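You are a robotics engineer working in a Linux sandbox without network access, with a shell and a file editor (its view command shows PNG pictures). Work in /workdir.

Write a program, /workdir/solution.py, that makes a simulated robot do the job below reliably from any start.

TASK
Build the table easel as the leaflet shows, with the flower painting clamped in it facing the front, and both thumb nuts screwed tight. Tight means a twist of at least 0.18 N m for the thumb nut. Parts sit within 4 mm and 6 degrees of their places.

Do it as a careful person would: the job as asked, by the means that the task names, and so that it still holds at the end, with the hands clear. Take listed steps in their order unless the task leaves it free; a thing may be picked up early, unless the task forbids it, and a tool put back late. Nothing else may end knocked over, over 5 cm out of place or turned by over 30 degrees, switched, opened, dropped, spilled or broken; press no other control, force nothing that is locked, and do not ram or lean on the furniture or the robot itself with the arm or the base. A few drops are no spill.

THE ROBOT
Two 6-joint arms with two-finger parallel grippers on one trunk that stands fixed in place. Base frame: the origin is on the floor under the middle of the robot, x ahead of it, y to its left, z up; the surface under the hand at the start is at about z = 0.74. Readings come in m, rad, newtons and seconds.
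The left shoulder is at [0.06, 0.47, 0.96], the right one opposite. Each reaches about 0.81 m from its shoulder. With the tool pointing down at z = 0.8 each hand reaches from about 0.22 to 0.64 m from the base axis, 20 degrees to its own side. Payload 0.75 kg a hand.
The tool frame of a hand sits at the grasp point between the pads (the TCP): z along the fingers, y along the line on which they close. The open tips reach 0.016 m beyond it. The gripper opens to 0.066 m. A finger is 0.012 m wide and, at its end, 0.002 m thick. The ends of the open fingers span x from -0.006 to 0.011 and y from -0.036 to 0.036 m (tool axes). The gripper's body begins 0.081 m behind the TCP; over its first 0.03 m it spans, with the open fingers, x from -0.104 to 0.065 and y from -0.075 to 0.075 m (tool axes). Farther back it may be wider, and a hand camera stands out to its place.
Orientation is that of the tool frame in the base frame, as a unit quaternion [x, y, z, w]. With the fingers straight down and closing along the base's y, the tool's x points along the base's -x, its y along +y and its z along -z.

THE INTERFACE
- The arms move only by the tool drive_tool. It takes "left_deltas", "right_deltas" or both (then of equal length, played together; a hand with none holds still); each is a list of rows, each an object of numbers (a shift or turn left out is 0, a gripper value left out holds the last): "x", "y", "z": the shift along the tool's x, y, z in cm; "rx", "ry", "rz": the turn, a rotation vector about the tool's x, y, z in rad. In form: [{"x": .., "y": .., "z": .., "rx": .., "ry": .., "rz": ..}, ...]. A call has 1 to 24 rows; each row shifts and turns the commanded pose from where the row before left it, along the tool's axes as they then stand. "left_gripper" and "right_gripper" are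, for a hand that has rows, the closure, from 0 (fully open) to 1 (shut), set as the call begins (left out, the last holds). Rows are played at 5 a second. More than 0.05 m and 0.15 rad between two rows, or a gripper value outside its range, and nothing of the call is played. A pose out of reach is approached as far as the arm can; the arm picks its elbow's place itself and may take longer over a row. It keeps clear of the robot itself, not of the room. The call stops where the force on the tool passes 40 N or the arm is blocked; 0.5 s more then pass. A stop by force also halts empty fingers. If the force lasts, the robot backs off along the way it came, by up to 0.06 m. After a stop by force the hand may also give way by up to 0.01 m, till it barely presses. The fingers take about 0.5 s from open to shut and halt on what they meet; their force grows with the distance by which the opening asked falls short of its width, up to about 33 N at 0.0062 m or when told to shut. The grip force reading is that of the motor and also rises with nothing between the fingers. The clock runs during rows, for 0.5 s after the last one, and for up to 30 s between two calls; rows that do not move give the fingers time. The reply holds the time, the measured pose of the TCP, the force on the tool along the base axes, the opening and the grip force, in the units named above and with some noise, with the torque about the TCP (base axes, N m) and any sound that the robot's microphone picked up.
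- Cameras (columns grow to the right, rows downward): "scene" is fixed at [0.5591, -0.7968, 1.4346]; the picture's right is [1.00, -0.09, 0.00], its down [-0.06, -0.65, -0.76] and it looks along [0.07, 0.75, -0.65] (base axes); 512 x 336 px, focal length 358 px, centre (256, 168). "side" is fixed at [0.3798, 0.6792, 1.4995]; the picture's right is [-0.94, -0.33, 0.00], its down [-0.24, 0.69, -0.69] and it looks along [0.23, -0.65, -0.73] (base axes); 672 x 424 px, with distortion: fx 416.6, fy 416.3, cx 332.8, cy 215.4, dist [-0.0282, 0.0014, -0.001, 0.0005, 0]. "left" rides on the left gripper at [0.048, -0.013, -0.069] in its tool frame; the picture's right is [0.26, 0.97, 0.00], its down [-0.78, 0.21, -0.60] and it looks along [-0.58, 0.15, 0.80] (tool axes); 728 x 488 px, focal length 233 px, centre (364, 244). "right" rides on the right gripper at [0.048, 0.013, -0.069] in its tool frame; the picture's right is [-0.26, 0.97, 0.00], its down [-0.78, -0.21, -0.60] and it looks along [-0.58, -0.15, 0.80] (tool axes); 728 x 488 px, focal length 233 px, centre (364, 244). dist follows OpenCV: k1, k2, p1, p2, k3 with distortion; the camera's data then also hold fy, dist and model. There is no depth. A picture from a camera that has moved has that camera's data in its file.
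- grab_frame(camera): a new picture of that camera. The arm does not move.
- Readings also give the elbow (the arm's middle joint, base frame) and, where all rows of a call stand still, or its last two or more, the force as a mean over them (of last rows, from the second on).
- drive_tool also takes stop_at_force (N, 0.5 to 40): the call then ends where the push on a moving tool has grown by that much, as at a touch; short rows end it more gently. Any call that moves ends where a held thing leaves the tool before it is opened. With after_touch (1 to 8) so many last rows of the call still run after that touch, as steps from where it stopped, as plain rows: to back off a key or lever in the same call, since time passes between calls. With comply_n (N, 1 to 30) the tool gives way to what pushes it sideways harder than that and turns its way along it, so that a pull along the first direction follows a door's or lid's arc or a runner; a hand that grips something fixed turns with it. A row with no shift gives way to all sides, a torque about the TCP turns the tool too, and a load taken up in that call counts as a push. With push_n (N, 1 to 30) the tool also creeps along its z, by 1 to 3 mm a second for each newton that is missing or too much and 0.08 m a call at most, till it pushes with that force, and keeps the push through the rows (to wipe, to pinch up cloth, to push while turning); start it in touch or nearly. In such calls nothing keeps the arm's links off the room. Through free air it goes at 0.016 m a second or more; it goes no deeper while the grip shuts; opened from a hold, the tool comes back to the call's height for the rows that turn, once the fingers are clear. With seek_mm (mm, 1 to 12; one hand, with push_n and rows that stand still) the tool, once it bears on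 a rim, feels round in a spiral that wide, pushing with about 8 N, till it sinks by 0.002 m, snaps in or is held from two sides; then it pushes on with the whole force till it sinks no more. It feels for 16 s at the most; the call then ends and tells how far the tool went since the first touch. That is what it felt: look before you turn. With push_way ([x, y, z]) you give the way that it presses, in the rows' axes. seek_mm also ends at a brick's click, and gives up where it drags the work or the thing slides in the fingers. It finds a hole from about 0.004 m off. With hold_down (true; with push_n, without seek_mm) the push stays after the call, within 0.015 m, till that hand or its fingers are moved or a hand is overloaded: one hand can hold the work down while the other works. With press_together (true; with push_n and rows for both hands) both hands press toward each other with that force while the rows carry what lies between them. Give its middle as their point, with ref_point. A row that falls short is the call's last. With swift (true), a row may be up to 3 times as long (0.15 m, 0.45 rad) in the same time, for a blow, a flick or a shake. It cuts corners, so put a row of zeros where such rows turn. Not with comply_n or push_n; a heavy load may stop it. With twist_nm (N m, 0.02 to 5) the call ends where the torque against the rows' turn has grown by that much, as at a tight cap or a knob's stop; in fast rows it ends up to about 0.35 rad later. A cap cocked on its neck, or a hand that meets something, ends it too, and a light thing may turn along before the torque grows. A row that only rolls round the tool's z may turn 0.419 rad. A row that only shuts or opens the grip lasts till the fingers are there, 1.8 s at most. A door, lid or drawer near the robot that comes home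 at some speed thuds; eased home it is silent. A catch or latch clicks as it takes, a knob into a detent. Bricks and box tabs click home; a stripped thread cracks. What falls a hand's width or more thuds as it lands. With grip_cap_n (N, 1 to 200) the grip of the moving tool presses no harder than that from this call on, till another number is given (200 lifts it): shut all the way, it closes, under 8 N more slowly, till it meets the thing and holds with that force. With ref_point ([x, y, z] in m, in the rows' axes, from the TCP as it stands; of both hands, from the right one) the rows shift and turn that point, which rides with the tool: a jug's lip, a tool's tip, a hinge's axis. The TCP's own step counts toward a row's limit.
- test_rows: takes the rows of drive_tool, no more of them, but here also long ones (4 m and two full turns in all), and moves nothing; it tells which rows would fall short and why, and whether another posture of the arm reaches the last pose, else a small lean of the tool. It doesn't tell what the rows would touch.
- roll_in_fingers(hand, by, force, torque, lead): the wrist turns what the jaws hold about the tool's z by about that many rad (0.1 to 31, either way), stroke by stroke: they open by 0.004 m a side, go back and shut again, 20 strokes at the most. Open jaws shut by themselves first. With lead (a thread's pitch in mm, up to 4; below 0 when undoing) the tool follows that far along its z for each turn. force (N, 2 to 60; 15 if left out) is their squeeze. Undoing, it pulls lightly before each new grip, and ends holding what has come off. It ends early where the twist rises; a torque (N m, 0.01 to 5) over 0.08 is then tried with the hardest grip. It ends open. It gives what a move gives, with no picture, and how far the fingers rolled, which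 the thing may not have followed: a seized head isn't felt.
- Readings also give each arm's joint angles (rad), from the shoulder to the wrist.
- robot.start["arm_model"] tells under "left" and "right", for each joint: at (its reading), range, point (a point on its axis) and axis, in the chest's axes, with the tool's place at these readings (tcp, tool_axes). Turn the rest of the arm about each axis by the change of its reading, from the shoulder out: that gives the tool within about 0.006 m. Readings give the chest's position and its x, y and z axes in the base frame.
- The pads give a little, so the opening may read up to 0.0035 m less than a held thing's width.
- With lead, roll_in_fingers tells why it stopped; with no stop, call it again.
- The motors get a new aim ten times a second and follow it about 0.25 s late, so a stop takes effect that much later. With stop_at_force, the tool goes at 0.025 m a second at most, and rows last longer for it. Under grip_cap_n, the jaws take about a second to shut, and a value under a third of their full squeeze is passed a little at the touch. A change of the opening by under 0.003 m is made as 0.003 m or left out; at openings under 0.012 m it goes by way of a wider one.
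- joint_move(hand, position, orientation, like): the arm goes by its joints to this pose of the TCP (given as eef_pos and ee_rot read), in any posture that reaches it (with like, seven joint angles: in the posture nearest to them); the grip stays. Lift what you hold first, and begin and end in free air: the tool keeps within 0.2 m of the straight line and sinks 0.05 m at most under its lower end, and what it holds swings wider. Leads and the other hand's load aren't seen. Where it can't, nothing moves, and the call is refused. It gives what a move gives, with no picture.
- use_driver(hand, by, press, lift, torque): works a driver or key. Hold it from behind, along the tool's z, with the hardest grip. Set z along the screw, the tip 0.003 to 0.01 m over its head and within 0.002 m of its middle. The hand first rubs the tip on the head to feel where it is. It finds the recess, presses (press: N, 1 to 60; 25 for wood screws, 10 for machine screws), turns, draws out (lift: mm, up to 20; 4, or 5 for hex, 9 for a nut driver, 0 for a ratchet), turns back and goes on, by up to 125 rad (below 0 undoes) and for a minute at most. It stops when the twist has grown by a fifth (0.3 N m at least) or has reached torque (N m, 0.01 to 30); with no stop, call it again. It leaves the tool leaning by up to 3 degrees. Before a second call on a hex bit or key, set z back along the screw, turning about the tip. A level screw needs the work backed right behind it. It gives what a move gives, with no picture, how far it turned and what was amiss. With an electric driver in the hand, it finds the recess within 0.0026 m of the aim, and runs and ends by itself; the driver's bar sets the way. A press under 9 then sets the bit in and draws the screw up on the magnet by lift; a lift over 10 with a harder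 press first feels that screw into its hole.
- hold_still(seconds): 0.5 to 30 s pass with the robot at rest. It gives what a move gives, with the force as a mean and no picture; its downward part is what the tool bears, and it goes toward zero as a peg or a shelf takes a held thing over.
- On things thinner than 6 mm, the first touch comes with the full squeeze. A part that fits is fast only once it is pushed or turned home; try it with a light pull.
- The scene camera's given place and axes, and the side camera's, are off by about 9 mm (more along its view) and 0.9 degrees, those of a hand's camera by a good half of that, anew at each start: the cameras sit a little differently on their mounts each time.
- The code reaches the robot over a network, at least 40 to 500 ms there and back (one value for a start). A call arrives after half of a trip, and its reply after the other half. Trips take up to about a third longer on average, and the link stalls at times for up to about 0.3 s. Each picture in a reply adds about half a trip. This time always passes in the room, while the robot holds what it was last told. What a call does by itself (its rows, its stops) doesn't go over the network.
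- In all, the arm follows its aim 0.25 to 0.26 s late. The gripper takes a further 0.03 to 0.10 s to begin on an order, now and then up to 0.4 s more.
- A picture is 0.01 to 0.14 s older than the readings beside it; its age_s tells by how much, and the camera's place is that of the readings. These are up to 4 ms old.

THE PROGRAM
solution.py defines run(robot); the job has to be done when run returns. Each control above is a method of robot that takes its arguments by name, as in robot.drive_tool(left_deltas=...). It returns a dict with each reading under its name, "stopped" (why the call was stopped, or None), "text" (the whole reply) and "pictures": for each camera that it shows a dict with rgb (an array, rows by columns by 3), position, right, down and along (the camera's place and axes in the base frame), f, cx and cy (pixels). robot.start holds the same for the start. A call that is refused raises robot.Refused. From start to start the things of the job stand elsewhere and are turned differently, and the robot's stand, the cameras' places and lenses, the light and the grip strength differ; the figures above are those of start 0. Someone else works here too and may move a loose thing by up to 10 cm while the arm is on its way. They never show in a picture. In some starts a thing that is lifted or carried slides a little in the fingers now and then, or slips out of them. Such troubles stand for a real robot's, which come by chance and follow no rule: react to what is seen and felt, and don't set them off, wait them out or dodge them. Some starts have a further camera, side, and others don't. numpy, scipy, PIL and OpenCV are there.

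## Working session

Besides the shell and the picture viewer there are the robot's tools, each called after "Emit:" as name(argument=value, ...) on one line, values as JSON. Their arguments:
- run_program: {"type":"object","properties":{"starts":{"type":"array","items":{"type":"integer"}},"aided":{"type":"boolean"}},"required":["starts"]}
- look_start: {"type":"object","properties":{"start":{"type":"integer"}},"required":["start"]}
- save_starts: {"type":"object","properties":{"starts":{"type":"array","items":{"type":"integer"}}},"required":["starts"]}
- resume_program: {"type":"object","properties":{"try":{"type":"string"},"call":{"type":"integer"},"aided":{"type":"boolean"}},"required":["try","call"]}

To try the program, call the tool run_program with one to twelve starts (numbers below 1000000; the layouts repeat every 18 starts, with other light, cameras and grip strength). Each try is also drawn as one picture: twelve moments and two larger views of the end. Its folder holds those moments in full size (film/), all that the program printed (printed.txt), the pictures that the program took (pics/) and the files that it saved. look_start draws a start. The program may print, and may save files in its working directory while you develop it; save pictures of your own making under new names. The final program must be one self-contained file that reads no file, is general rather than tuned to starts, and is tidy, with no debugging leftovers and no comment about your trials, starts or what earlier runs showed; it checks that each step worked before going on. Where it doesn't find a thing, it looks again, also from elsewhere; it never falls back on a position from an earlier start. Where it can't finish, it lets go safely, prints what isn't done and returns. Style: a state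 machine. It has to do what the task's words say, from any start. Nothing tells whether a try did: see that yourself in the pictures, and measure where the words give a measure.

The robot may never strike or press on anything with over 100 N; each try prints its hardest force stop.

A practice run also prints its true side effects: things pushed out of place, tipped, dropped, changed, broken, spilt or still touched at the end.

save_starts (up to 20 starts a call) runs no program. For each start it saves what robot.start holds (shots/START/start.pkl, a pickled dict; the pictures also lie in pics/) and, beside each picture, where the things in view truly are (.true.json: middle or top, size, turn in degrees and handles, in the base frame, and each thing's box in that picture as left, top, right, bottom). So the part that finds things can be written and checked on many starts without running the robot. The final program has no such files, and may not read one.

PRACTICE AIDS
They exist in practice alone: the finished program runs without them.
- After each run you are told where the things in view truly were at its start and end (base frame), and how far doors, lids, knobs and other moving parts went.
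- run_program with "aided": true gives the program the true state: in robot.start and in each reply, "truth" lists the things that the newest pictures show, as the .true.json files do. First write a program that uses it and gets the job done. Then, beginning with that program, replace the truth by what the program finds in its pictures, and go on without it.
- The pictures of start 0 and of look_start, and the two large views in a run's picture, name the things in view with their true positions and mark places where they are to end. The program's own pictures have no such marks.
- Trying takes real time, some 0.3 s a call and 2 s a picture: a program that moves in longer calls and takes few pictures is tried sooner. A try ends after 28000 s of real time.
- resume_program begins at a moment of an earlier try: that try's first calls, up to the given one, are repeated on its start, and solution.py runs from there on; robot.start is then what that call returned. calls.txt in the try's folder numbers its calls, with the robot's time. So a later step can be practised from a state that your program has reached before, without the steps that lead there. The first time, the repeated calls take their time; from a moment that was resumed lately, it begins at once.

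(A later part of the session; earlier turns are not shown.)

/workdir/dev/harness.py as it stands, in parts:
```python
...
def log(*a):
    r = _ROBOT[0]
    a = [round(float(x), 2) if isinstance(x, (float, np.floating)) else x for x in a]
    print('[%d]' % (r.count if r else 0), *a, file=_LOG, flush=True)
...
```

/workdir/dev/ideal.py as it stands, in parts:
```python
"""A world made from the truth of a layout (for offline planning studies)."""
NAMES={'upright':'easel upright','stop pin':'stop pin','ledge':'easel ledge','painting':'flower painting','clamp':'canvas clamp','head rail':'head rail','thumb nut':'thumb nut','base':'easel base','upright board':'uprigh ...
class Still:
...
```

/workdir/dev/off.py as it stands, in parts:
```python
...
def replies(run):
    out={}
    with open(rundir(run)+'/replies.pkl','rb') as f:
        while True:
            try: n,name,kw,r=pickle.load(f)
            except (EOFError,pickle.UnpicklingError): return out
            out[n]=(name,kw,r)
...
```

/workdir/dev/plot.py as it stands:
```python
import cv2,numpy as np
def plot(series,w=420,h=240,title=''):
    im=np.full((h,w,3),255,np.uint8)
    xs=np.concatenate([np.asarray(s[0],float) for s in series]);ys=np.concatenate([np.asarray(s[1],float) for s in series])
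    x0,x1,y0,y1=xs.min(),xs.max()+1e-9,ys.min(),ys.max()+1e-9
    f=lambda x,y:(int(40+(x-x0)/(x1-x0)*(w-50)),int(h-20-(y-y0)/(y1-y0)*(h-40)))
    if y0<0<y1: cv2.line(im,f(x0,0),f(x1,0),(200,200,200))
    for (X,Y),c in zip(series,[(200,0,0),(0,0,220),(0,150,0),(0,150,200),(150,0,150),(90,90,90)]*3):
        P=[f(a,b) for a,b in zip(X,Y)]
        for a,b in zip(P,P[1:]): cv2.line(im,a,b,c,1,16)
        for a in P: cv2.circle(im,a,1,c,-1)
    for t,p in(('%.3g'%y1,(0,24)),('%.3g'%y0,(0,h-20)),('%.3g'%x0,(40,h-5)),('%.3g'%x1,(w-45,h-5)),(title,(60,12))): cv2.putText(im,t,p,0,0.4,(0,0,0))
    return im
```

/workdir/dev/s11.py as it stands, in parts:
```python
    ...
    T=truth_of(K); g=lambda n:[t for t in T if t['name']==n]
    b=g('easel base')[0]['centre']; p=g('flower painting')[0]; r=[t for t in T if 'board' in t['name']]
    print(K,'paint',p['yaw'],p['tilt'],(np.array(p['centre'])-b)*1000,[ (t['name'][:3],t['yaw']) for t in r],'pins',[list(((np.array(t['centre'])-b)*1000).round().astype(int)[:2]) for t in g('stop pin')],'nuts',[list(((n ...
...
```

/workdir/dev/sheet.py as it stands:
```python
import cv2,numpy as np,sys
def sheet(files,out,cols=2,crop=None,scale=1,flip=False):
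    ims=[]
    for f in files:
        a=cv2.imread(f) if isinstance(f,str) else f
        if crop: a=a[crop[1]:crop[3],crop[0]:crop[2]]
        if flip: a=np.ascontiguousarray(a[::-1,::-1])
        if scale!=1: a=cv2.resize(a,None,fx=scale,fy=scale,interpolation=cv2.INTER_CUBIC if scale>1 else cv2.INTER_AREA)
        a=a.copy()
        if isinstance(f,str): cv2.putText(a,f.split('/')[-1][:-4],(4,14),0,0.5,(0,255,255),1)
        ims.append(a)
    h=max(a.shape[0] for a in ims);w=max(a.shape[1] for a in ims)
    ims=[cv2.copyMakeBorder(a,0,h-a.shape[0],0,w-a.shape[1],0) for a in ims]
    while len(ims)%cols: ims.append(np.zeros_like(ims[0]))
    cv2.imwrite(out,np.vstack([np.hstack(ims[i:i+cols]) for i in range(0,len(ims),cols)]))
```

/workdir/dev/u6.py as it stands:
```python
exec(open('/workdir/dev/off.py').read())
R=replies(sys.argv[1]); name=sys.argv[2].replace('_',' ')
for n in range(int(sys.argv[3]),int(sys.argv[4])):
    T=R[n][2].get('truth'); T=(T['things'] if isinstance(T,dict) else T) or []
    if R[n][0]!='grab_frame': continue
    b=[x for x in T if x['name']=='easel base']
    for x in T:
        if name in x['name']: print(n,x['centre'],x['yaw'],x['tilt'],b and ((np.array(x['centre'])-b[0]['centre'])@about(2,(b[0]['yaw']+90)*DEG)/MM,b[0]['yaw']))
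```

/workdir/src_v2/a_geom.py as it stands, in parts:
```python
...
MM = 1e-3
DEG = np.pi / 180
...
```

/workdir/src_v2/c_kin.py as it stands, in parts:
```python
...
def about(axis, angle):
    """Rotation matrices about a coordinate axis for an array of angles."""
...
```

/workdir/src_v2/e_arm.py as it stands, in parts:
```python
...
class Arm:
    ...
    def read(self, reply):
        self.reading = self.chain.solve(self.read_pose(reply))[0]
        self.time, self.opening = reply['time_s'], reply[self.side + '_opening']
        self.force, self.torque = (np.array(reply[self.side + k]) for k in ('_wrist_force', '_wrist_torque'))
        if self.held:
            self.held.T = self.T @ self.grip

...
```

```bash
cd /workdir && python dev/u6.py 045_start18 painting 560 745 2>&1 | cut -c1-150 | awk 'NR%2==1'; sed -n '/^\[5[5-9][0-9]\]/p' runs/045_start18/log.txt | cut -c1-170 | sed 's/  */ /g' | head -50;  sed -n '/^\[7[0-4][0-9]\]/p' runs/045_start18/log.txt | cut -c1-170 | sed 's/  */ /g' | tail -22; python - <<'EOF'
import cv2
a=cv2.imread('/workdir/runs/045_start18/0671_see.jpg'); cv2.imwrite('/workdir/v/a.png',cv2.resize(a,None,fx=0.5,fy=0.5,interpolation=cv2.INTER_AREA))
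EOF
```

```text
560 [0.532, -0.001, 0.916] -66.0 6 (array([-31.7,   7.5, 151. ]), -66.0)
562 [0.532, -0.001, 0.916] -66.0 6 (array([-31.7,   7.5, 151. ]), -66.0)
566 [0.55, -0.001, 0.913] -66.0 1 (array([-15.2,   0.2, 148. ]), -66.0)
575 [0.552, -0.001, 0.906] -66.0 0 (array([-13.4,  -0.6, 141. ]), -66.0)
583 [0.553, 0.0, 0.9] -66.0 2 (array([-12.1,  -0.1, 135. ]), -66.0)
591 [0.551, 0.0, 0.895] -67.0 1 (array([-13.9,   0.7, 130. ]), -66.0)
604 [0.551, 0.0, 0.895] -67.0 1 (array([-13.9,   0.7, 130. ]), -66.0)
610 [0.551, 0.0, 0.895] -67.0 1 (array([-13.9,   0.7, 130. ]), -66.0)
620 [0.551, 0.0, 0.895] -67.0 1 []
628 [0.551, 0.0, 0.895] -67.0 1 (array([-13.9,   0.7, 130. ]), -66.0)
635 [0.551, 0.0, 0.895] -67.0 1 (array([-13.9,   0.7, 130. ]), -66.0)
642 [0.551, 0.0, 0.895] -67.0 1 (array([-13.9,   0.7, 130. ]), -66.0)
648 [0.551, 0.0, 0.895] -67.0 1 (array([-13.9,   0.7, 130. ]), -66.0)
652 [0.551, 0.0, 0.895] -67.0 1 (array([-13.9,   0.7, 130. ]), -66.0)
665 [0.551, 0.0, 0.895] -66.0 2 (array([-13.9,   0.7, 130. ]), -66.0)
670 [0.551, -0.001, 0.894] -66.0 2 (array([-14.3,  -0.2, 129. ]), -66.0)
675 [0.551, -0.001, 0.894] -66.0 2 (array([-14.3,  -0.2, 129. ]), -66.0)
694 [0.55, -0.001, 0.894] -66.0 2 (array([-15.2,   0.2, 129. ]), -66.0)
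704 [0.55, -0.001, 0.894] -66.0 2 (array([-15.2,   0.2, 129. ]), -66.0)
706 [0.55, -0.001, 0.894] -66.0 2 (array([-15.2,   0.2, 129. ]), -66.0)
711 [0.55, -0.001, 0.894] -66.0 2 (array([-15.2,   0.2, 129. ]), -66.0)
714 [0.55, -0.001, 0.894] -66.0 2 (array([-15.2,   0.2, 129. ]), -66.0)
729 [0.55, -0.001, 0.894] -66.0 2 (array([-15.2,   0.2, 129. ]), -66.0)
735 [0.55, -0.001, 0.894] -66.0 2 (array([-15.2,   0.2, 129. ]), -66.0)
741 [0.55, -0.001, 0.894] -66.0 2 (array([-15.2,   0.2, 129. ]), -66.0)
[550] shut 14.1 33.0
[552] hold [0.9] 120 [ 0.3 1. -1.4 0.1 -0.2 0.9]
[553] == carry5 t=1279
[554] glance 0.74 [ 0.3 0.3 -0.6]
[554] carry 6.16 0 [ -30.6 28.2 105.4 -129.5 47.8 -32.4]
[560] == align5 t=1309
[562] hold [0.32, 0.63] 213 [ 0.7 -0.8 -1.8 -0.4 -5.8 1. ]
[562] see [-14.8 13.1 19.9 5.6 -0.8 -0.3] ba69/200 le50/155 up42/102 up67/97 st75/9 st41/9 pa31/230 14.1
[566] see [-0.7 -0.3 17.1 0.1 -0.4 -0.3] ba69/200 le77/158 up66/108 up57/30 st66/9 st60/7 pa95/220 14.1
[567] == enter5 t=1315
[568] in 15.1 [-0.6 -1. 13.5 0. -0.2 -0.2] [-0.8 0.3 -0.3]
[569] in 11.5 [-1.1 -0.8 11.7 0. -0.1 -0.3] [1.6 0.4 0.9]
[570] in 9.7 [-0.8 -0.8 10.5 -0.1 -0.1 -0.3] [0.7 0.1 1.5]
[571] in 8.5 [-0.8 -0.7 10.1 -0.1 -0.2 -0.3] [ 0.1 -0.8 1.4]
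[572] in 6.1 [-0.7 -0.5 9.8 -0.4 0.5 -0.2] [-1.8 0.4 3.9]
[573] in 4.8 [ 0.1 -1.8 10.2 -0.6 1.1 0.2] [-3.6 2.7 3.5]
[575] see [-2.6 -1.3 10.2 -0.7 3.1 0.6] ba66/200 le21/113 up48/129 up37/13 st44/6 st5/15 pa82/89 14.1
[577] in 16.0 [-0.9 0.3 14.2 0.1 0.2 -0. ] [-2.5 1.1 0.6]
[578] in 12.2 [ 0.7 0.2 12.8 -0.1 -0.1 0.2] [-2.1 0.5 1. ]
[579] in 10.8 [ 0.2 -0. 10.2 -0. -0. -0.2] [-3.3 0.9 0.7]
[580] in 8.2 [ 1.1 -0.2 9.4 -0.1 -0.2 0.1] [ 0.7 -0.6 0.1]
[581] in 5.4 [ 0.9 0.3 4. 0.2 -0.3 0.1] [-3.4 1.4 -0.2]
[583] see [ 1. 0. 3.8 0.3 -1.4 -0.1] ba67/200 le81/153 up64/131 up63/27 st72/8 st69/10 pa86/110 14.1
[583] == insert5 t=1337
[584] in 0.8 [ 0.5 -0.7 0. 0.2 -0.3 0.3] [-2.7 1.4 0.2]
[585] in -3.0 [ 0.8 -0.8 -1. -0.2 -0.1 0.1] [-3.5 2.9 2.3]
[586] in -3.0 [ 0.2 -0.1 -1.4 -0.2 -0.1 -0.3] [-1.3 0.4 1.7]
[587] == release5 t=1345
[589] == check5 t=1350
[591] locate painting 0 0.77 102 [-0.3 -0.4 -1.2 -0.5 -1.8 0. ]
[596] == choose6 t=1371
[596] == see_pin6 t=1371
[599] sight [0.6, 0.59, 0.6]
[599] pin 1 left 0.88 0.5 [-10.1 9.3 0.6] ([1.7], ([0.564, 0.005], -66.0))
[719] in 36.1 [-1.1 0.7 35.3 -0.1 0. -0.2] [ 2.1 -0.8 0.1]
[720] in 33.3 [-1.1 0.7 34. 0.1 0.1 -0.2] [-3.3 2.8 -1.2]
[721] in 32.0 [-0.9 0.2 32. 0. -0.1 0.1] [ 1.7 -0.5 -0.1]
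[722] in 30.0 [-1.1 0.7 30.2 0.3 0. -0. ] [-2.6 2.6 -1.7]
[723] in 28.2 [-0.4 0. 28.6 -0.3 -0.1 0. ] [ 1.2 -0.9 0.6]
[724] in 26.6 [ 0.2 -0. 25.7 0.3 -0.1 -0.1] [-5.7 2.9 -1.1]
[725] in 23.7 [ 0.9 -0.6 25.7 -0. 0. -0.1] [ 4. -4.4 -0.8]
[726] in 21.7 [ 1.6 -0.3 23.5 -0.3 -0.1 0.3] [ 5. -4. -0.8]
[727] in 19.5 [ 0.9 -0.2 20.1 0. 0. 0.1] [-1.1 0.5 0.5]
[729] see [ 0.1 -0.3 20.3 -0.1 0.8 -0. ] ba69/129 pa32/87 le79/119 up48/128 up38/89 cl82/301 50.2
[729] == insert6 t=1644
[730] in 17.3 [ 0.9 -0.4 18.1 0.3 -0.2 0.1] [ 5.3 -3.2 -0.9]
[731] in 13.1 [ 0.8 0.2 14.5 -0. 0.1 0. ] [ 0.6 -0.6 0.9]
[732] in 8.5 [-0.1 1.1 8.1 0.1 0.2 0.2] [ 1.6 -1.3 0.3]
[733] in 2.1 [ 0.4 -0.1 3. 0. 0.1 0.3] [ 0.5 -0.1 0.5]
[735] see [ 0.3 -0.3 2.1 0. -0.4 0.1] ba69/149 pa61/36 le77/119 up47/212 up57/198 cl86/240 50.2
[736] in -3.0 [-0.4 -0.1 -1.1 -0.4 -0.2 0. ] [-0.9 0.5 2.2]
[737] == release6 t=1656
[739] == check6 t=1661
[741] locate clamp 0 0.91 227 [-0.2 0.1 -1.2 -0.2 1.9 0. ]
[747] == choose7 t=1686
[747] == see_pin7 t=1686
```

View /workdir/v/a.png

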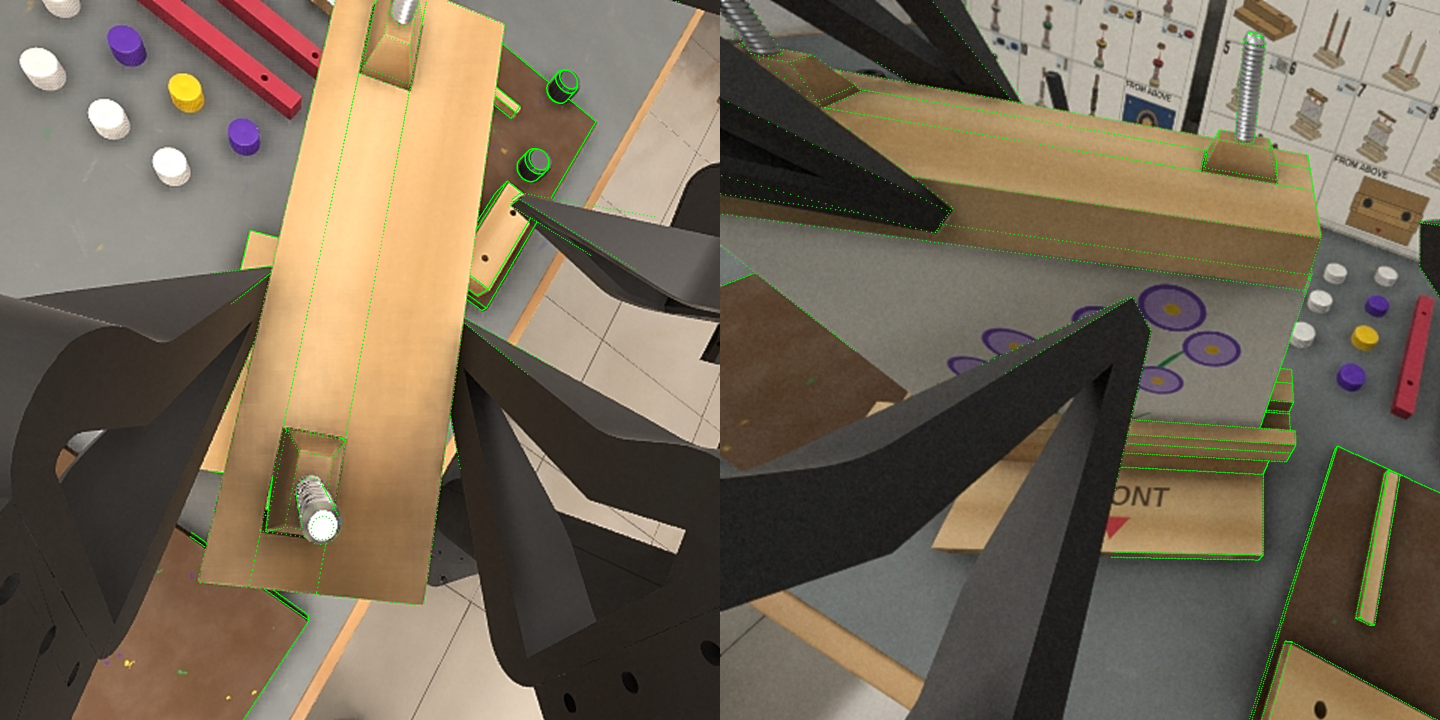

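```bash
cd /workdir && cat > dev/u8.py <<'EOF'
exec(open('/workdir/dev/off.py').read())
import re
for d in sorted(glob.glob('/workdir/runs/0[34]*_start*')):
    run=os.path.basename(d)
    if not os.path.exists(d+'/log.txt'): continue
    L=open(d+'/log.txt').read().splitlines()
    hit=[l for l in L if 'locate painting' in l][:1]
    if not hit or not any('== release5' in l for l in L): continue
    n=int(hit[0][1:hit[0].index(']')]); R=replies(run); out=[]
    for k in range(n,n+40):
        if k not in R or R[k][0]!='grab_frame': continue
        T=R[k][2].get('truth'); T=(T['things'] if isinstance(T,dict) else T) or []
        u=[x for x in T if x['name']=='easel upright']; p=[x for x in T if x['name']=='flower painting']; l=[x for x in T if x['name']=='easel ledge']
        if len(u)==2 and p and l:
            m=(np.array(u[0]['centre'])+u[1]['centre'])/2
            out=((np.array(p[0]['centre'])-m)@about(2,(u[0]['yaw']%180-90)*DEG)/MM,p[0]['tilt'],l[0]['tilt'],u[0]['tilt']); break
    print(run,re.sub(' +',' ',hit[0]),out)
EOF
python dev/u8.py; grep -h "locate ledge" runs/04[45]*/log.txt | cut -c1-100 | sed 's/  */ /g'
```

```text
039_start2 [489] locate painting 0 0.52 225 [ 0.2 3.4 -2. 0.6 -0.2 0.1] (array([-16.2,   2.9,  19.5]), 0, 0, 0)
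039_start4 [565] locate painting 0 0.59 239 [ 0.1 1. -1.2 0.1 -1.3 0.1] (array([-17.7,   0.5,  19.5]), 1, 1, 0)
039_start7 [509] locate painting 0 0.59 298 [ 1.4 -2.1 11.4 -0.7 -0. 0.2] (array([-17.6,  -1.9,  19. ]), 1, 1, 0)
044_start11 [640] locate painting 0 0.89 232 [ 1.3 0.4 -1.4 -0.4 -0.6 0.4] (array([-15. ,   1.7,  20. ]), 0, 0, 0)
044_start5 [507] locate painting 0 0.77 244 [ 0.4 -0.6 -3.1 -0.5 -0.9 -0. ] (array([-17. ,  -0.6,  19. ]), 0, 0, 0)
044_start6 [601] locate painting 0 0.79 163 [-0.5 -0.5 -3. 0.5 -0.3 0.1] (array([-17. ,  -0.7,  19. ]), 1, 1, 0)
045_start13 [708] locate painting 0 0.75 246 [ 0.5 -1.4 -1.9 0.1 -0.4 -0.5] (array([-16.5,  -1.7,  19. ]), 1, 1, 1)
045_start14 [619] locate painting 0 0.8 168 [ 0. -0.6 -1. -0.3 -0.4 0.1] (array([-16.8,  -0.5,  20. ]), 0, 0, 0)
045_start15 [594] locate painting 0 0.86 146 [ 0.3 -1.3 -0.4 -0.1 -1.2 0.1] (array([-16.2,  -1.8,  19.5]), 1, 1, 0)
045_start16 [691] locate painting 0 0.92 153 [-0.5 0.5 -0.9 -0.2 -0.7 -0. ] (array([-17.2,  -0.2,  19. ]), 1, 1, 1)
045_start18 [591] locate painting 0 0.77 102 [-0.3 -0.4 -1.2 -0.5 -1.8 0. ] (array([-17.9,   0.3,  19.5]), 1, 1, 0)
[490] locate ledge 0 0.9 270 [-0.2 -0.5 -0.4 0.1 2.9 -0. ]
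[521] locate ledge 0 0.87 199 [-0.1 -0.8 -0.2 0.2 1.8 -0.2]
[443] locate ledge 0 0.82 335 [-0.4 -0.7 -0.5 0.2 2.9 -0.2]
[519] locate ledge 0 0.86 325 [-0.5 -0.7 -0.6 0. 2.5 -0.5]
[1285] locate ledge 0 0.82 344 [ 0.4 0.4 0. 0.2 -2.1 -0. ]
[632] locate ledge 0 0.85 242 [-0.3 -0.5 -0.5 0.1 2.6 -0.3]
[1693] locate ledge 0 0.76 319 [ 0.5 0.1 -0.3 0.1 -2.1 0. ]
[533] locate ledge 0 0.18 191 [-1.2 0.1 3.6 -0.2 -1.6 0.1]
[543] locate ledge 0 0.78 400 [ 0.4 0.4 -1.1 0. 2.9 0. ]
[1362] locate ledge 0 0.79 322 [ 0.6 0.2 -0.1 0.2 -1.9 -0. ]
[533] locate ledge 0 0.92 228 [ 0.1 -0. -0.4 0. 1.5 0. ]
[1314] locate ledge 0 0.72 323 [ 0.8 0.2 -0.2 0. -1.7 -0.1]
[608] locate ledge 0 0.77 260 [-0.3 0.2 -1.2 -0.1 2.9 -0.2]
[1363] locate ledge 0 0.75 326 [ 0.3 0. -0.4 0.1 -2.1 -0.1]
[499] locate ledge 0 0.84 261 [-0.5 -0.4 -0.2 -0. 2.4 -0.4]
[1376] locate ledge 0 0.75 324 [ 0.7 0.1 -0.3 0.2 -2.4 0.1]
```

```bash
cd /workdir && awk -F'[][]' '$2>=222 && $2<=362' runs/045_start13/log.txt | cut -c1-120 | sed 's/  */ /g' | awk '/see|==|carry|plan/ || ($0 ~ / in 4[0-4]/) || ($0 ~ / in 3/)' | head -70; grep "plan upright" runs/045_start13/log.txt
```

```text
[223] == align1 t=565
[225] see [-0.2 -2. 51.6 0. 0.6 -2.6] ba81/273 up75/265 up78/332 21.0
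[232] see [-0.8 0.2 49.2 -0.1 0.2 -0.1] ba81/280 up75/287 up78/324 21.0
[233] == enter1 t=573
[237] in 43.3 [-0.1 -0.9 42.4 -0.3 -0. 0.1] [ 5.5 5.7 -0.9]
[238] in 40.4 [ 0.2 -0.2 42.6 0.2 -0. -0.1] [-1.1 -0.9 2.6]
[239] in 38.6 [ 1.5 0. 42.8 0.1 -0.3 0. ] [-2.3 -3.5 3.5]
[240] in 36.8 [ 1.8 0.2 42.8 0. -0.2 0.1] [-2.4 -3.4 4.5]
[241] in 34.8 [ 3. 0.7 42.8 0.1 -0.6 0.2] [-1.4 -1.5 4.1]
[242] in 32.8 [ 3.7 0.9 42.8 0. -0.7 0.2] [-1.5 -2.5 5.2]
[243] in 30.8 [ 6.1 1.7 42.8 0.3 -1.4 0.3] [0.3 0.4 5.7]
[244] in 30.8 [ 6.1 1.5 42.9 0.3 -1.4 0.2] [-0.7 -1. 6.1]
[245] in 30.9 [ 5.7 1.4 42.8 0.3 -1.2 0. ] [-0.8 -1. 6.3]
[246] in 30.8 [ 5.6 1.4 42.8 0.3 -1.2 0. ] [-0.9 -1.8 7.3]
[247] in 30.8 [ 5.6 1.4 42.8 0.3 -1.2 0. ] [-1. -1.3 6. ]
[248] in 30.8 [ 5.5 1.5 42.8 0.3 -1.2 0. ] [-1.1 -1.5 5.4]
[249] in 30.8 [ 5.7 1.5 42.8 0.2 -1.2 0.5] [-2.1 -1.5 6.1]
[251] see [ 1.4 0.4 42.5 -0.3 0.6 0.7] ba81/273 up78/262 up82/325 21.0
[262] see [-1.7 -1. 47.1 -0.1 0.5 0.1] ba83/273 up76/284 up77/330 21.0
[266] in 42.3 [ 0.2 0.5 42.1 -0. -0.3 0.2] [1.6 0.2 1.9]
[267] in 40.1 [-0.1 0.5 42.1 -0.1 -0.1 0.4] [-3.2 -3.3 1.3]
[268] in 38.1 [ 1.4 -0.6 42.2 -0.1 -0.3 0. ] [-4.3 -4.3 2.7]
[269] in 36.2 [ 1.9 -0.4 42.2 -0. -0.4 0.2] [-2.3 -2.5 4.8]
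[270] in 34.2 [ 2.7 0. 42.3 -0.2 -0.6 0.4] [-1.7 -2.7 6.2]
[271] in 32.3 [ 3.1 0.1 42.3 -0.1 -0.7 0.3] [-0.8 -3. 5.8]
[272] in 30.3 [ 4.2 0.4 42.2 -0.2 -0.9 0.4] [-2.7 -3. 6.7]
[273] in 30.2 [ 5.2 0.4 42.3 0.1 -1. 0.3] [-0.7 -0.7 6.6]
[274] in 30.3 [ 5.4 0.4 42.4 0. -1.2 0.1] [1.2 0.9 6.7]
[275] in 30.4 [ 5.9 0.4 42.2 -0. -1.3 0.4] [-1. -2.2 8.5]
[276] in 30.2 [ 5.7 0.6 42.2 0.1 -1.2 0.4] [1.1 0.9 8.6]
[277] in 30.2 [ 5.7 0.6 42.2 0.1 -1.2 0.4] [2. 0.3 7.9]
[279] see [ 2.9 0.1 42.3 -0.2 0.1 0.4] ba81/270 up77/265 up81/323 21.0
[285] see [ 0.3 -0.6 49.1 -0.1 -0.1 -0.1] ba80/269 up76/287 up79/331 21.0
[287] in 43.0 [-1.3 0.5 43.1 0.1 0.3 -0. ] [ 0. -0.5 0.9]
[288] in 41.1 [-0.4 1. 42.9 0.1 0.1 0.1] [-0.4 1. 2.1]
[289] in 38.9 [ 2.1 1.3 42.7 0.3 -0.5 -0. ] [-0.4 0.6 2.3]
[290] in 36.7 [ 2.4 1.1 42.7 0.3 -0.5 0. ] [-0.9 -0.2 4.4]
[291] in 34.7 [ 2.5 1.1 42.7 0.1 -0.6 0.2] [ 0.1 -0.8 4.6]
[292] in 32.7 [ 4.6 1.4 42.8 0.2 -1.2 0.2] [-0.4 0.5 5.8]
[293] in 30.8 [ 4.8 1.5 42.8 0.2 -1.3 0.3] [ 0.3 -0.3 5.9]
[294] in 30.8 [ 4.9 1.3 42.8 0.1 -1.2 0.5] [-1.4 -1. 6.3]
[295] in 30.8 [ 4.3 1.1 42.8 0.3 -1.1 0.1] [-0.2 -2.6 7. ]
[296] in 30.8 [ 4.3 1.1 42.8 0.3 -1.1 0.1] [-0.2 -2.9 6. ]
[297] in 30.8 [ 4.3 1.1 42.8 0.3 -1.1 0.1] [ 0.6 -0.9 6.9]
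[298] in 30.8 [ 4.3 1.2 42.8 0.3 -1.1 0.1] [-0.8 -0.8 7.1]
[300] see [ 2.7 1.9 42.3 0.5 -0.4 0.2] ba83/268 up79/271 up84/322 21.0
[303] in 43.7 [-0.6 0.2 42.4 -0.1 0.3 0.2] [-4.8 -4.4 -1.4]
[304] in 40.4 [ 1.4 -0.7 42.4 0.1 -0.1 -0.2] [-2.1 -2.3 2.5]
[305] in 38.4 [ 2.2 -0.3 42.3 -0. -0.3 -0.1] [ 0.1 -1.9 3.6]
[306] in 36.3 [ 2.9 0.1 42.3 0.1 -0.5 -0.1] [-0.5 -0.9 3.9]
[307] in 34.3 [ 3.8 0.4 42.3 -0.1 -0.7 0.1] [-0.3 -0.1 4.5]
[308] in 32.3 [ 4.1 0.8 42.4 0.1 -0.7 0.1] [-1. -1.2 6.2]
[309] in 30.4 [ 4.5 1. 42.3 0.3 -0.9 -0.1] [-1.4 -1. 6.5]
[310] in 30.3 [ 4.9 0.9 42.4 0.2 -1. 0.1] [ 0. -0.4 6.3]
[311] in 30.4 [ 5.1 0.9 42.4 0.1 -1.1 0.2] [-0.9 -1.1 7.6]
[312] in 30.4 [ 5.1 1.3 42.4 0.2 -1.1 0.3] [-0.3 -0.9 5.6]
[313] in 30.4 [ 5.3 1.1 42.4 0. -1.1 0.3] [-0.1 -0.3 7.2]
[314] in 30.4 [ 5.3 1.4 42.4 0.1 -1.1 0.4] [ 0.6 -1. 7.6]
[315] in 30.4 [ 5.4 1.3 42.3 0.1 -1.1 0.4] [-0.4 -0.6 7.3]
[317] see [ 4.7 1.5 42.5 0.1 -0.8 0.4] ba80/267 up78/273 up83/319 21.0
[319] in 44.4 [ 0.3 -0.9 44.9 -0.1 0.1 -0.1] [ 2.9 4. -0.8]
[320] in 42.9 [ 0.9 0.5 42.5 0.1 -0.1 -0.1] [-1.6 -3.1 3.3]
[321] in 40.5 [ 0.7 0.7 42.4 0.1 -0.1 -0.1] [ 2.9 3.3 -0.4]
[322] in 38.4 [ 2. 1.6 42.5 0.2 -0.3 0.1] [-0.4 -0.5 3.4]
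[323] in 36.5 [ 2.3 1.3 42.5 0.2 -0.4 0.1] [-1.6 -1.8 4.7]
[324] in 34.5 [ 2.7 1.4 42.5 0.3 -0.5 0. ] [-1.5 -2.2 5.6]
[325] in 32.5 [ 3.5 1.7 42.6 0.3 -0.7 0.1] [-0.3 0.3 5.6]
[326] in 30.6 [ 4.2 1.7 42.6 0.2 -0.8 0.2] [-0.7 -1.3 6.5]
[327] in 30.6 [ 4.5 2.1 42.4 0.1 -1. 0.4] [ 0.7 -0.3 7.4]
[328] in 30.4 [ 5.5 1.9 42.5 0.3 -1.2 0.2] [-1.2 -0.9 7.7]
[138] plan upright right 0.52 inf 0 [  0.   0. 130.] [-0.  -1.  -0.3 -1.   0.  -0.   0.   0.3 -1. ]
[203] plan upright right 0.55 inf 0 [  0.   0. 130.] [-0.  -0.8 -0.6 -1.   0.  -0.   0.   0.6 -0.8]
```

```bash
cd /workdir && awk -F'[][]' '$2>=680 && $2<=826' runs/045_start15/log.txt | cut -c1-120 | sed 's/  */ /g' | awk '/see|==|carry|plan/ || ($0 ~ / in 2[0-2]/) || ($0 ~ / in 1/)' | head -90
```

```text
[692] == carry7 t=1313
[693] carry 0.0 0 [ -37.9 29.6 63. -28.8 50.8 -137.2]
[697] == align7 t=1330
[699] see [ 0.2 0.5 37.1 0.1 -0.5 -0.3] ba96/82 pa65/23 le96/107 cl88/159 up35/100 he84/400 21.5
[703] see [ 0.7 -0.5 30.1 -0.2 -0.1 0.4] ba96/78 pa46/23 le96/113 cl87/160 up27/99 he84/400 21.5
[705] see [ 3.3 -0.4 30.8 -0.4 0.5 2.2] ba96/80 pa66/24 le96/114 cl84/156 up43/97 he84/400 21.5
[708] see [-1.6 0.9 28.9 0.1 -0.2 0.6] ba91/78 pa62/26 le96/109 cl86/163 up31/97 he84/400 21.5
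[709] == enter7 t=1337
[712] in 22.5 [ 0.9 -0.8 24.4 -0.4 0.1 0.2] [-0.9 0.4 4. ]
[713] in 20.4 [ 1.5 -2.2 25.1 -0.8 -0.2 0.2] [1.2 1. 6.7]
[714] in 19.1 [ 0.7 -2.3 25.1 -0.9 -0. 0.2] [0.1 0.8 7.6]
[715] in 19.1 [ 1. -1.8 24.9 -0.7 -0.1 0.2] [ 0.3 -0.9 6.1]
[716] in 18.9 [ 0.9 -1.8 25. -0.8 0.1 0.2] [-0.3 0.7 5.1]
[717] in 19.0 [ 0.8 -1.9 25. -0.8 0.1 0.2] [ 0.9 -0.2 5.5]
[719] see [ 0.6 -1.8 25.3 -1. 0.1 0.1] ba93/77 pa48/26 le95/113 cl83/161 up27/92 he84/348 21.5
[723] in 22.6 [-0.2 -0.1 24.7 -0.2 0.1 0. ] [-3.1 1. 2.2]
[724] in 20.7 [-0.1 -0.6 24.7 -0.2 0.2 0.1] [-0.1 0.8 2.7]
[725] in 18.7 [ 0.3 -1.5 24.8 -0.4 0.1 0.1] [0.4 0.2 4.1]
[726] in 18.8 [ 0. -1.6 24.8 -0.4 0. -0. ] [-2.5 1.1 4.4]
[727] in 18.8 [-0.6 -0.7 24.7 -0.3 -0. -0.3] [ 0.3 -0.9 1.4]
[728] in 18.7 [ 1.6 -2.3 25.2 -0.8 -0.1 0.4] [0.8 1.2 7.8]
[730] see [ 1. -2.7 25.8 -1.3 -0.1 0.4] ba95/78 pa46/23 le96/109 cl84/161 up28/98 he79/366 21.5
[734] in 22.9 [-0.8 -0.9 25. -0.5 -0.1 -0.4] [ 1.4 -1.1 3.9]
[736] in 22.7 [ 0.1 -0.5 24.8 -0.2 -0.1 0. ] [ 4.5 -2.6 0.9]
[737] in 20.8 [ 1.2 -0.3 25.1 -0.5 -0.1 -0.1] [ 0.7 -1.1 4.9]
[738] in 19.1 [ 1.9 -0.8 25.2 -0.7 0. 0.2] [ 1. -0.3 5. ]
[739] in 19.2 [ 2.4 -1.4 25.3 -0.9 -0. 0.4] [ 2.5 -1.5 8.6]
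[740] in 19.3 [ 2.2 -1.5 25.3 -0.9 -0. 0.4] [ 3.2 -1.1 6.8]
[741] in 19.3 [ 2. -1.5 25.3 -0.9 -0. 0.4] [1.1 0.2 8.5]
[743] see [ 1.7 -2.1 25.9 -1.3 -0.1 0.5] ba93/80 pa53/23 le96/110 cl86/157 up32/93 he82/337 21.5
[746] see [-0.3 -0.1 27.5 0.5 0.9 0.1] ba96/79 pa63/19 le96/110 cl84/157 up22/92 he80/363 21.5
[759] in 22.9 [ 1. 0.1 25.5 -0.5 -0.1 0.2] [ 1.2 -0.4 6. ]
[763] in 22.9 [-0.1 -0.3 24.9 -0.1 0.1 0. ] [-2.9 2.6 6.8]
[764] in 22.9 [-0.1 -0.4 24.9 -0.1 0.1 0. ] [-2.6 1.8 7.4]
[765] in 22.9 [ 1.3 -1.3 25.7 -0.8 -0.5 0.1] [ 1.2 -2.6 10.3]
[767] in 22.5 [ 1.6 -0.9 25.4 -0.6 -0.3 0.1] [ 3.8 -1.9 10.4]
[768] in 21.4 [ 0.4 0.2 25. -0.5 -0.1 0.2] [0.1 1.5 8.8]
[769] in 19.0 [ 0.2 -0.3 25. -0.5 -0.2 -0. ] [-3. 2. 7.4]
[770] in 19.0 [ 0.4 -0.5 24.7 -0.4 -0.3 -0. ] [-1.9 1.4 9.5]
[771] in 18.7 [ 0.4 -0.6 24.8 -0.5 -0.2 -0. ] [ 0. 0.7 10. ]
[772] in 18.8 [ 1. -1.1 25.2 -0.6 -0.3 0.1] [0.7 0.6 9.7]
[774] see [-0.3 -1.4 25.4 -0.7 -0.4 -0.3] ba96/80 pa52/20 le96/109 cl85/168 up27/88 he92/265 21.5
[776] in 22.9 [-1.6 2.8 12.8 0.8 0.2 -0.5] [-0.3 -0.2 1.7]
[794] in 22.8 [ 0.1 -0.1 25.5 -0.1 0.2 0.1] [ 4. -3.3 4.3]
[798] in 13.2 [-0.2 0.5 10.2 0.5 0.3 -0.2] [ 3.3 -2.7 2. ]
[800] see [-1.5 -1.3 10.2 -0.1 0. -0.7] ba96/79 pa42/16 le96/107 cl83/141 up20/61 he24/289 21.5
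[800] == insert7 t=1426
[806] in 1.5 [ 1. -0.5 7.1 -0.7 -0.3 0.1] [0.3 1.3 8.6]
[807] in 1.1 [ 0.6 -0.5 6.6 -0.6 -0.2 0.1] [-0.1 0.9 7.3]
[810] see [-0.4 0.7 6.5 -1. 0.2 -0.6] ba93/77 pa42/11 le96/109 cl86/140 up63/8 up18/51 he18/245 21.5
[813] see [-1.6 0.8 6.5 -1.5 -0.2 -1.8] ba95/79 pa50/11 le97/109 cl82/142 up58/9 up18/34 he20/246 21.5
[816] see [ 1.6 1.1 1.7 1.3 -0.8 0.9] ba95/81 pa23/10 le97/104 cl90/128 up56/13 up21/39 he15/236 21.5
[822] see [ 2. -0.4 1.8 -0.9 0.3 1.4] ba95/80 pa62/24 le96/111 cl81/141 up63/16 up32/46 he67/246 21.5
[824] == release7 t=1448
[826] == check7 t=1452
```

```bash
cd /workdir && python - <<'EOF'
import cv2,numpy as np
a=cv2.imread('/workdir/runs/045_start13/0279_see.jpg'); print(a.shape)
b=cv2.imread('/workdir/runs/045_start13/0285_see.jpg')
cv2.imwrite('/workdir/v/a.png',np.vstack([a,b]))
EOF
awk -F'[][]' '$2>=328 && $2<=386' runs/045_start13/log.txt | cut -c1-120 | sed 's/  */ /g' | head -50
```

```text
(660, 1320, 3)
[328] in 30.4 [ 5.5 1.9 42.5 0.3 -1.2 0.2] [-1.2 -0.9 7.7]
[329] in 30.5 [ 5.4 1.8 42.4 0.4 -1.2 0.1] [2.7 0.8 7.8]
[330] in 30.4 [ 5.1 1.8 42.5 0.1 -1.1 0.4] [ 0. -1. 6.8]
[331] in 30.5 [ 4.9 1.8 42.5 0.1 -1. 0.4] [1.3 0.9 7.7]
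[333] see [ 3.5 1.8 42.7 0.3 -0.5 0.5] ba82/266 up79/274 up83/322 21.0
[336] see [-0.9 -0.9 49.1 0.1 0.1 -0.1] ba81/266 up76/292 up78/332 21.0
[337] in 47.1 [-0. -0.1 49. 0.1 -0.1 0.2] [-2.6 -3.3 0.1]
[338] in 47.0 [-1.2 0.1 44.4 -0.2 0.2 -0.1] [-3. -5.2 0.1]
[339] in 42.4 [ 1.2 0.1 42.5 0.4 0.1 -0. ] [-0.5 -0.5 1.2]
[340] in 40.5 [ 1.1 0.8 42.5 0. -0.3 -0. ] [ 4. 3.9 -1.7]
[341] in 38.5 [ 1.7 1.1 42.7 0.1 -0.4 0. ] [-2.1 -2.5 4.7]
[342] in 36.7 [ 2.2 1.1 42.7 0.1 -0.6 -0. ] [-1.9 -0.7 5.7]
[343] in 34.7 [ 2.9 0.8 42.8 0.1 -0.6 0.1] [-2. -1.9 6.2]
[344] in 32.8 [ 3.6 0.9 42.8 0. -0.7 0.1] [-2.7 -2.6 6.8]
[345] in 30.8 [ 5.1 0.9 42.8 0.2 -1.1 -0.1] [-1.7 -1.6 6.4]
[346] in 30.8 [ 5.5 0.6 42.8 0.2 -1.1 -0.1] [-1.3 -0.7 6.9]
[347] in 30.8 [ 5.6 0.5 42.8 0. -1.2 0.2] [-1.4 -1.2 7.4]
[348] in 30.8 [ 5.7 0.6 42.8 0. -1.2 0.2] [-1.4 -1.7 7.4]
[349] in 30.8 [ 5.7 0.6 42.8 0. -1.2 0.2] [-1.8 -3.1 8. ]
[350] in 30.8 [ 5.7 0.7 42.8 0. -1.2 0.2] [-1.4 -0.5 7.2]
[352] see [ 2.2 1.2 42.5 0. 0.2 0.2] ba80/266 up79/270 up83/325 21.0
[354] in 46.1 [ 0.1 0.7 44.4 0.1 0. 0. ] [-3.5 -3.1 -0.6]
[355] in 42.4 [ 0.2 -0.3 43.4 -0.2 -0. 0. ] [ 0.7 -0.9 0.9]
[356] in 39.4 [-0.1 -1.6 41.3 -0.4 0.1 0. ] [0. 0. 2.7]
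[357] in 37.3 [ 0.3 -2.1 37.6 -0.4 -0.2 0.3] [ 2.1 -0.1 1.6]
[359] see [ 1. -2.7 36.8 -0.5 -0.4 0.2] ba80/265 up82/264 up81/324 21.0
[359] == insert1 t=706
[360] in 33.8 [ 0.3 -2.6 34.6 -0.4 0.1 -0.2] [-2.4 -3.6 0.3]
[361] in 29.6 [ 0.7 -2.3 31.5 -0.4 -0.3 -0.1] [2.4 0.5 0.8]
[362] in 25.5 [ 0.7 -2.2 28.2 -0.4 -0.2 0.1] [ 2. -0.1 2.1]
[363] in 22.2 [ 0.3 -2.1 23.6 -0.2 0. -0.1] [-2.7 -4.7 1.5]
[364] in 17.6 [ 1.6 -1.7 19.9 -0.3 -0.4 0.2] [ 2.1 -1. 1.8]
[365] in 13.9 [ 2.1 -1.4 17.3 -0. -0.4 -0.1] [ 0.2 -2. 4. ]
[366] in 9.3 [ 2.6 -1.8 14.4 -0.1 -0.5 -0.2] [-0.1 -0.9 3.9]
[367] in 4.4 [ 3.1 -1.5 11.5 -0.1 -0.6 -0. ] [-0.2 -2.7 5.2]
[368] in -0.5 [ 3.8 -1.4 8.7 -0.1 -0.7 0. ] [-1. -2.7 6.2]
[369] in -3.0 [ 4.8 -1.8 7.9 -0.1 -0.9 -0.1] [-2.6 -4.4 8.2]
[370] in -3.0 [ 4.7 -1.9 7.4 -0.1 -0.9 0. ] [-1.8 -4.6 7.8]
[371] in -3.0 [ 4.6 -1.8 7.1 -0.2 -0.9 -0.1] [-1.8 -4.5 8.2]
[372] in -3.0 [ 4.6 -1.7 6.8 -0.2 -0.9 -0.1] [-0.7 -3.3 6.4]
[374] see [ 0.9 -3.1 7. -0.8 0.7 0.2] ba82/273 up83/259 up90/323 21.0
[375] in -3.0 [ 5. -2.5 4.8 -0.1 -0.9 -0.2] [-0.3 -1.7 4.4]
[377] see [ 0.8 -2.9 4.5 -0.1 0.8 0.2] ba82/266 up84/256 up90/331 21.0
[378] in -3.0 [ 3.8 -2.8 1.9 0. -0.6 -0.2] [ 0.4 -1.6 4.5]
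[379] in -3.0 [ 2.5 -3. 0.5 -0.3 -0.3 -0. ] [ 1.1 -1.7 2.8]
[380] in -3.0 [ 2.2 -3. -0.2 -0.2 -0.4 -0.2] [ 1. -1.4 2.4]
[381] in -3.0 [ 2.2 -2.8 -0.6 -0.3 -0.3 -0. ] [-3.4 -4.7 2.1]
[382] in -3.0 [ 2.2 -3.1 -0.8 -0.4 -0.3 0. ] [-1.3 -1.8 3. ]
[383] in -3.0 [ 2.2 -2.9 -1.1 -0.2 -0.3 -0.1] [ 1.3 -0.6 2.7]
[384] == release1 t=733
```

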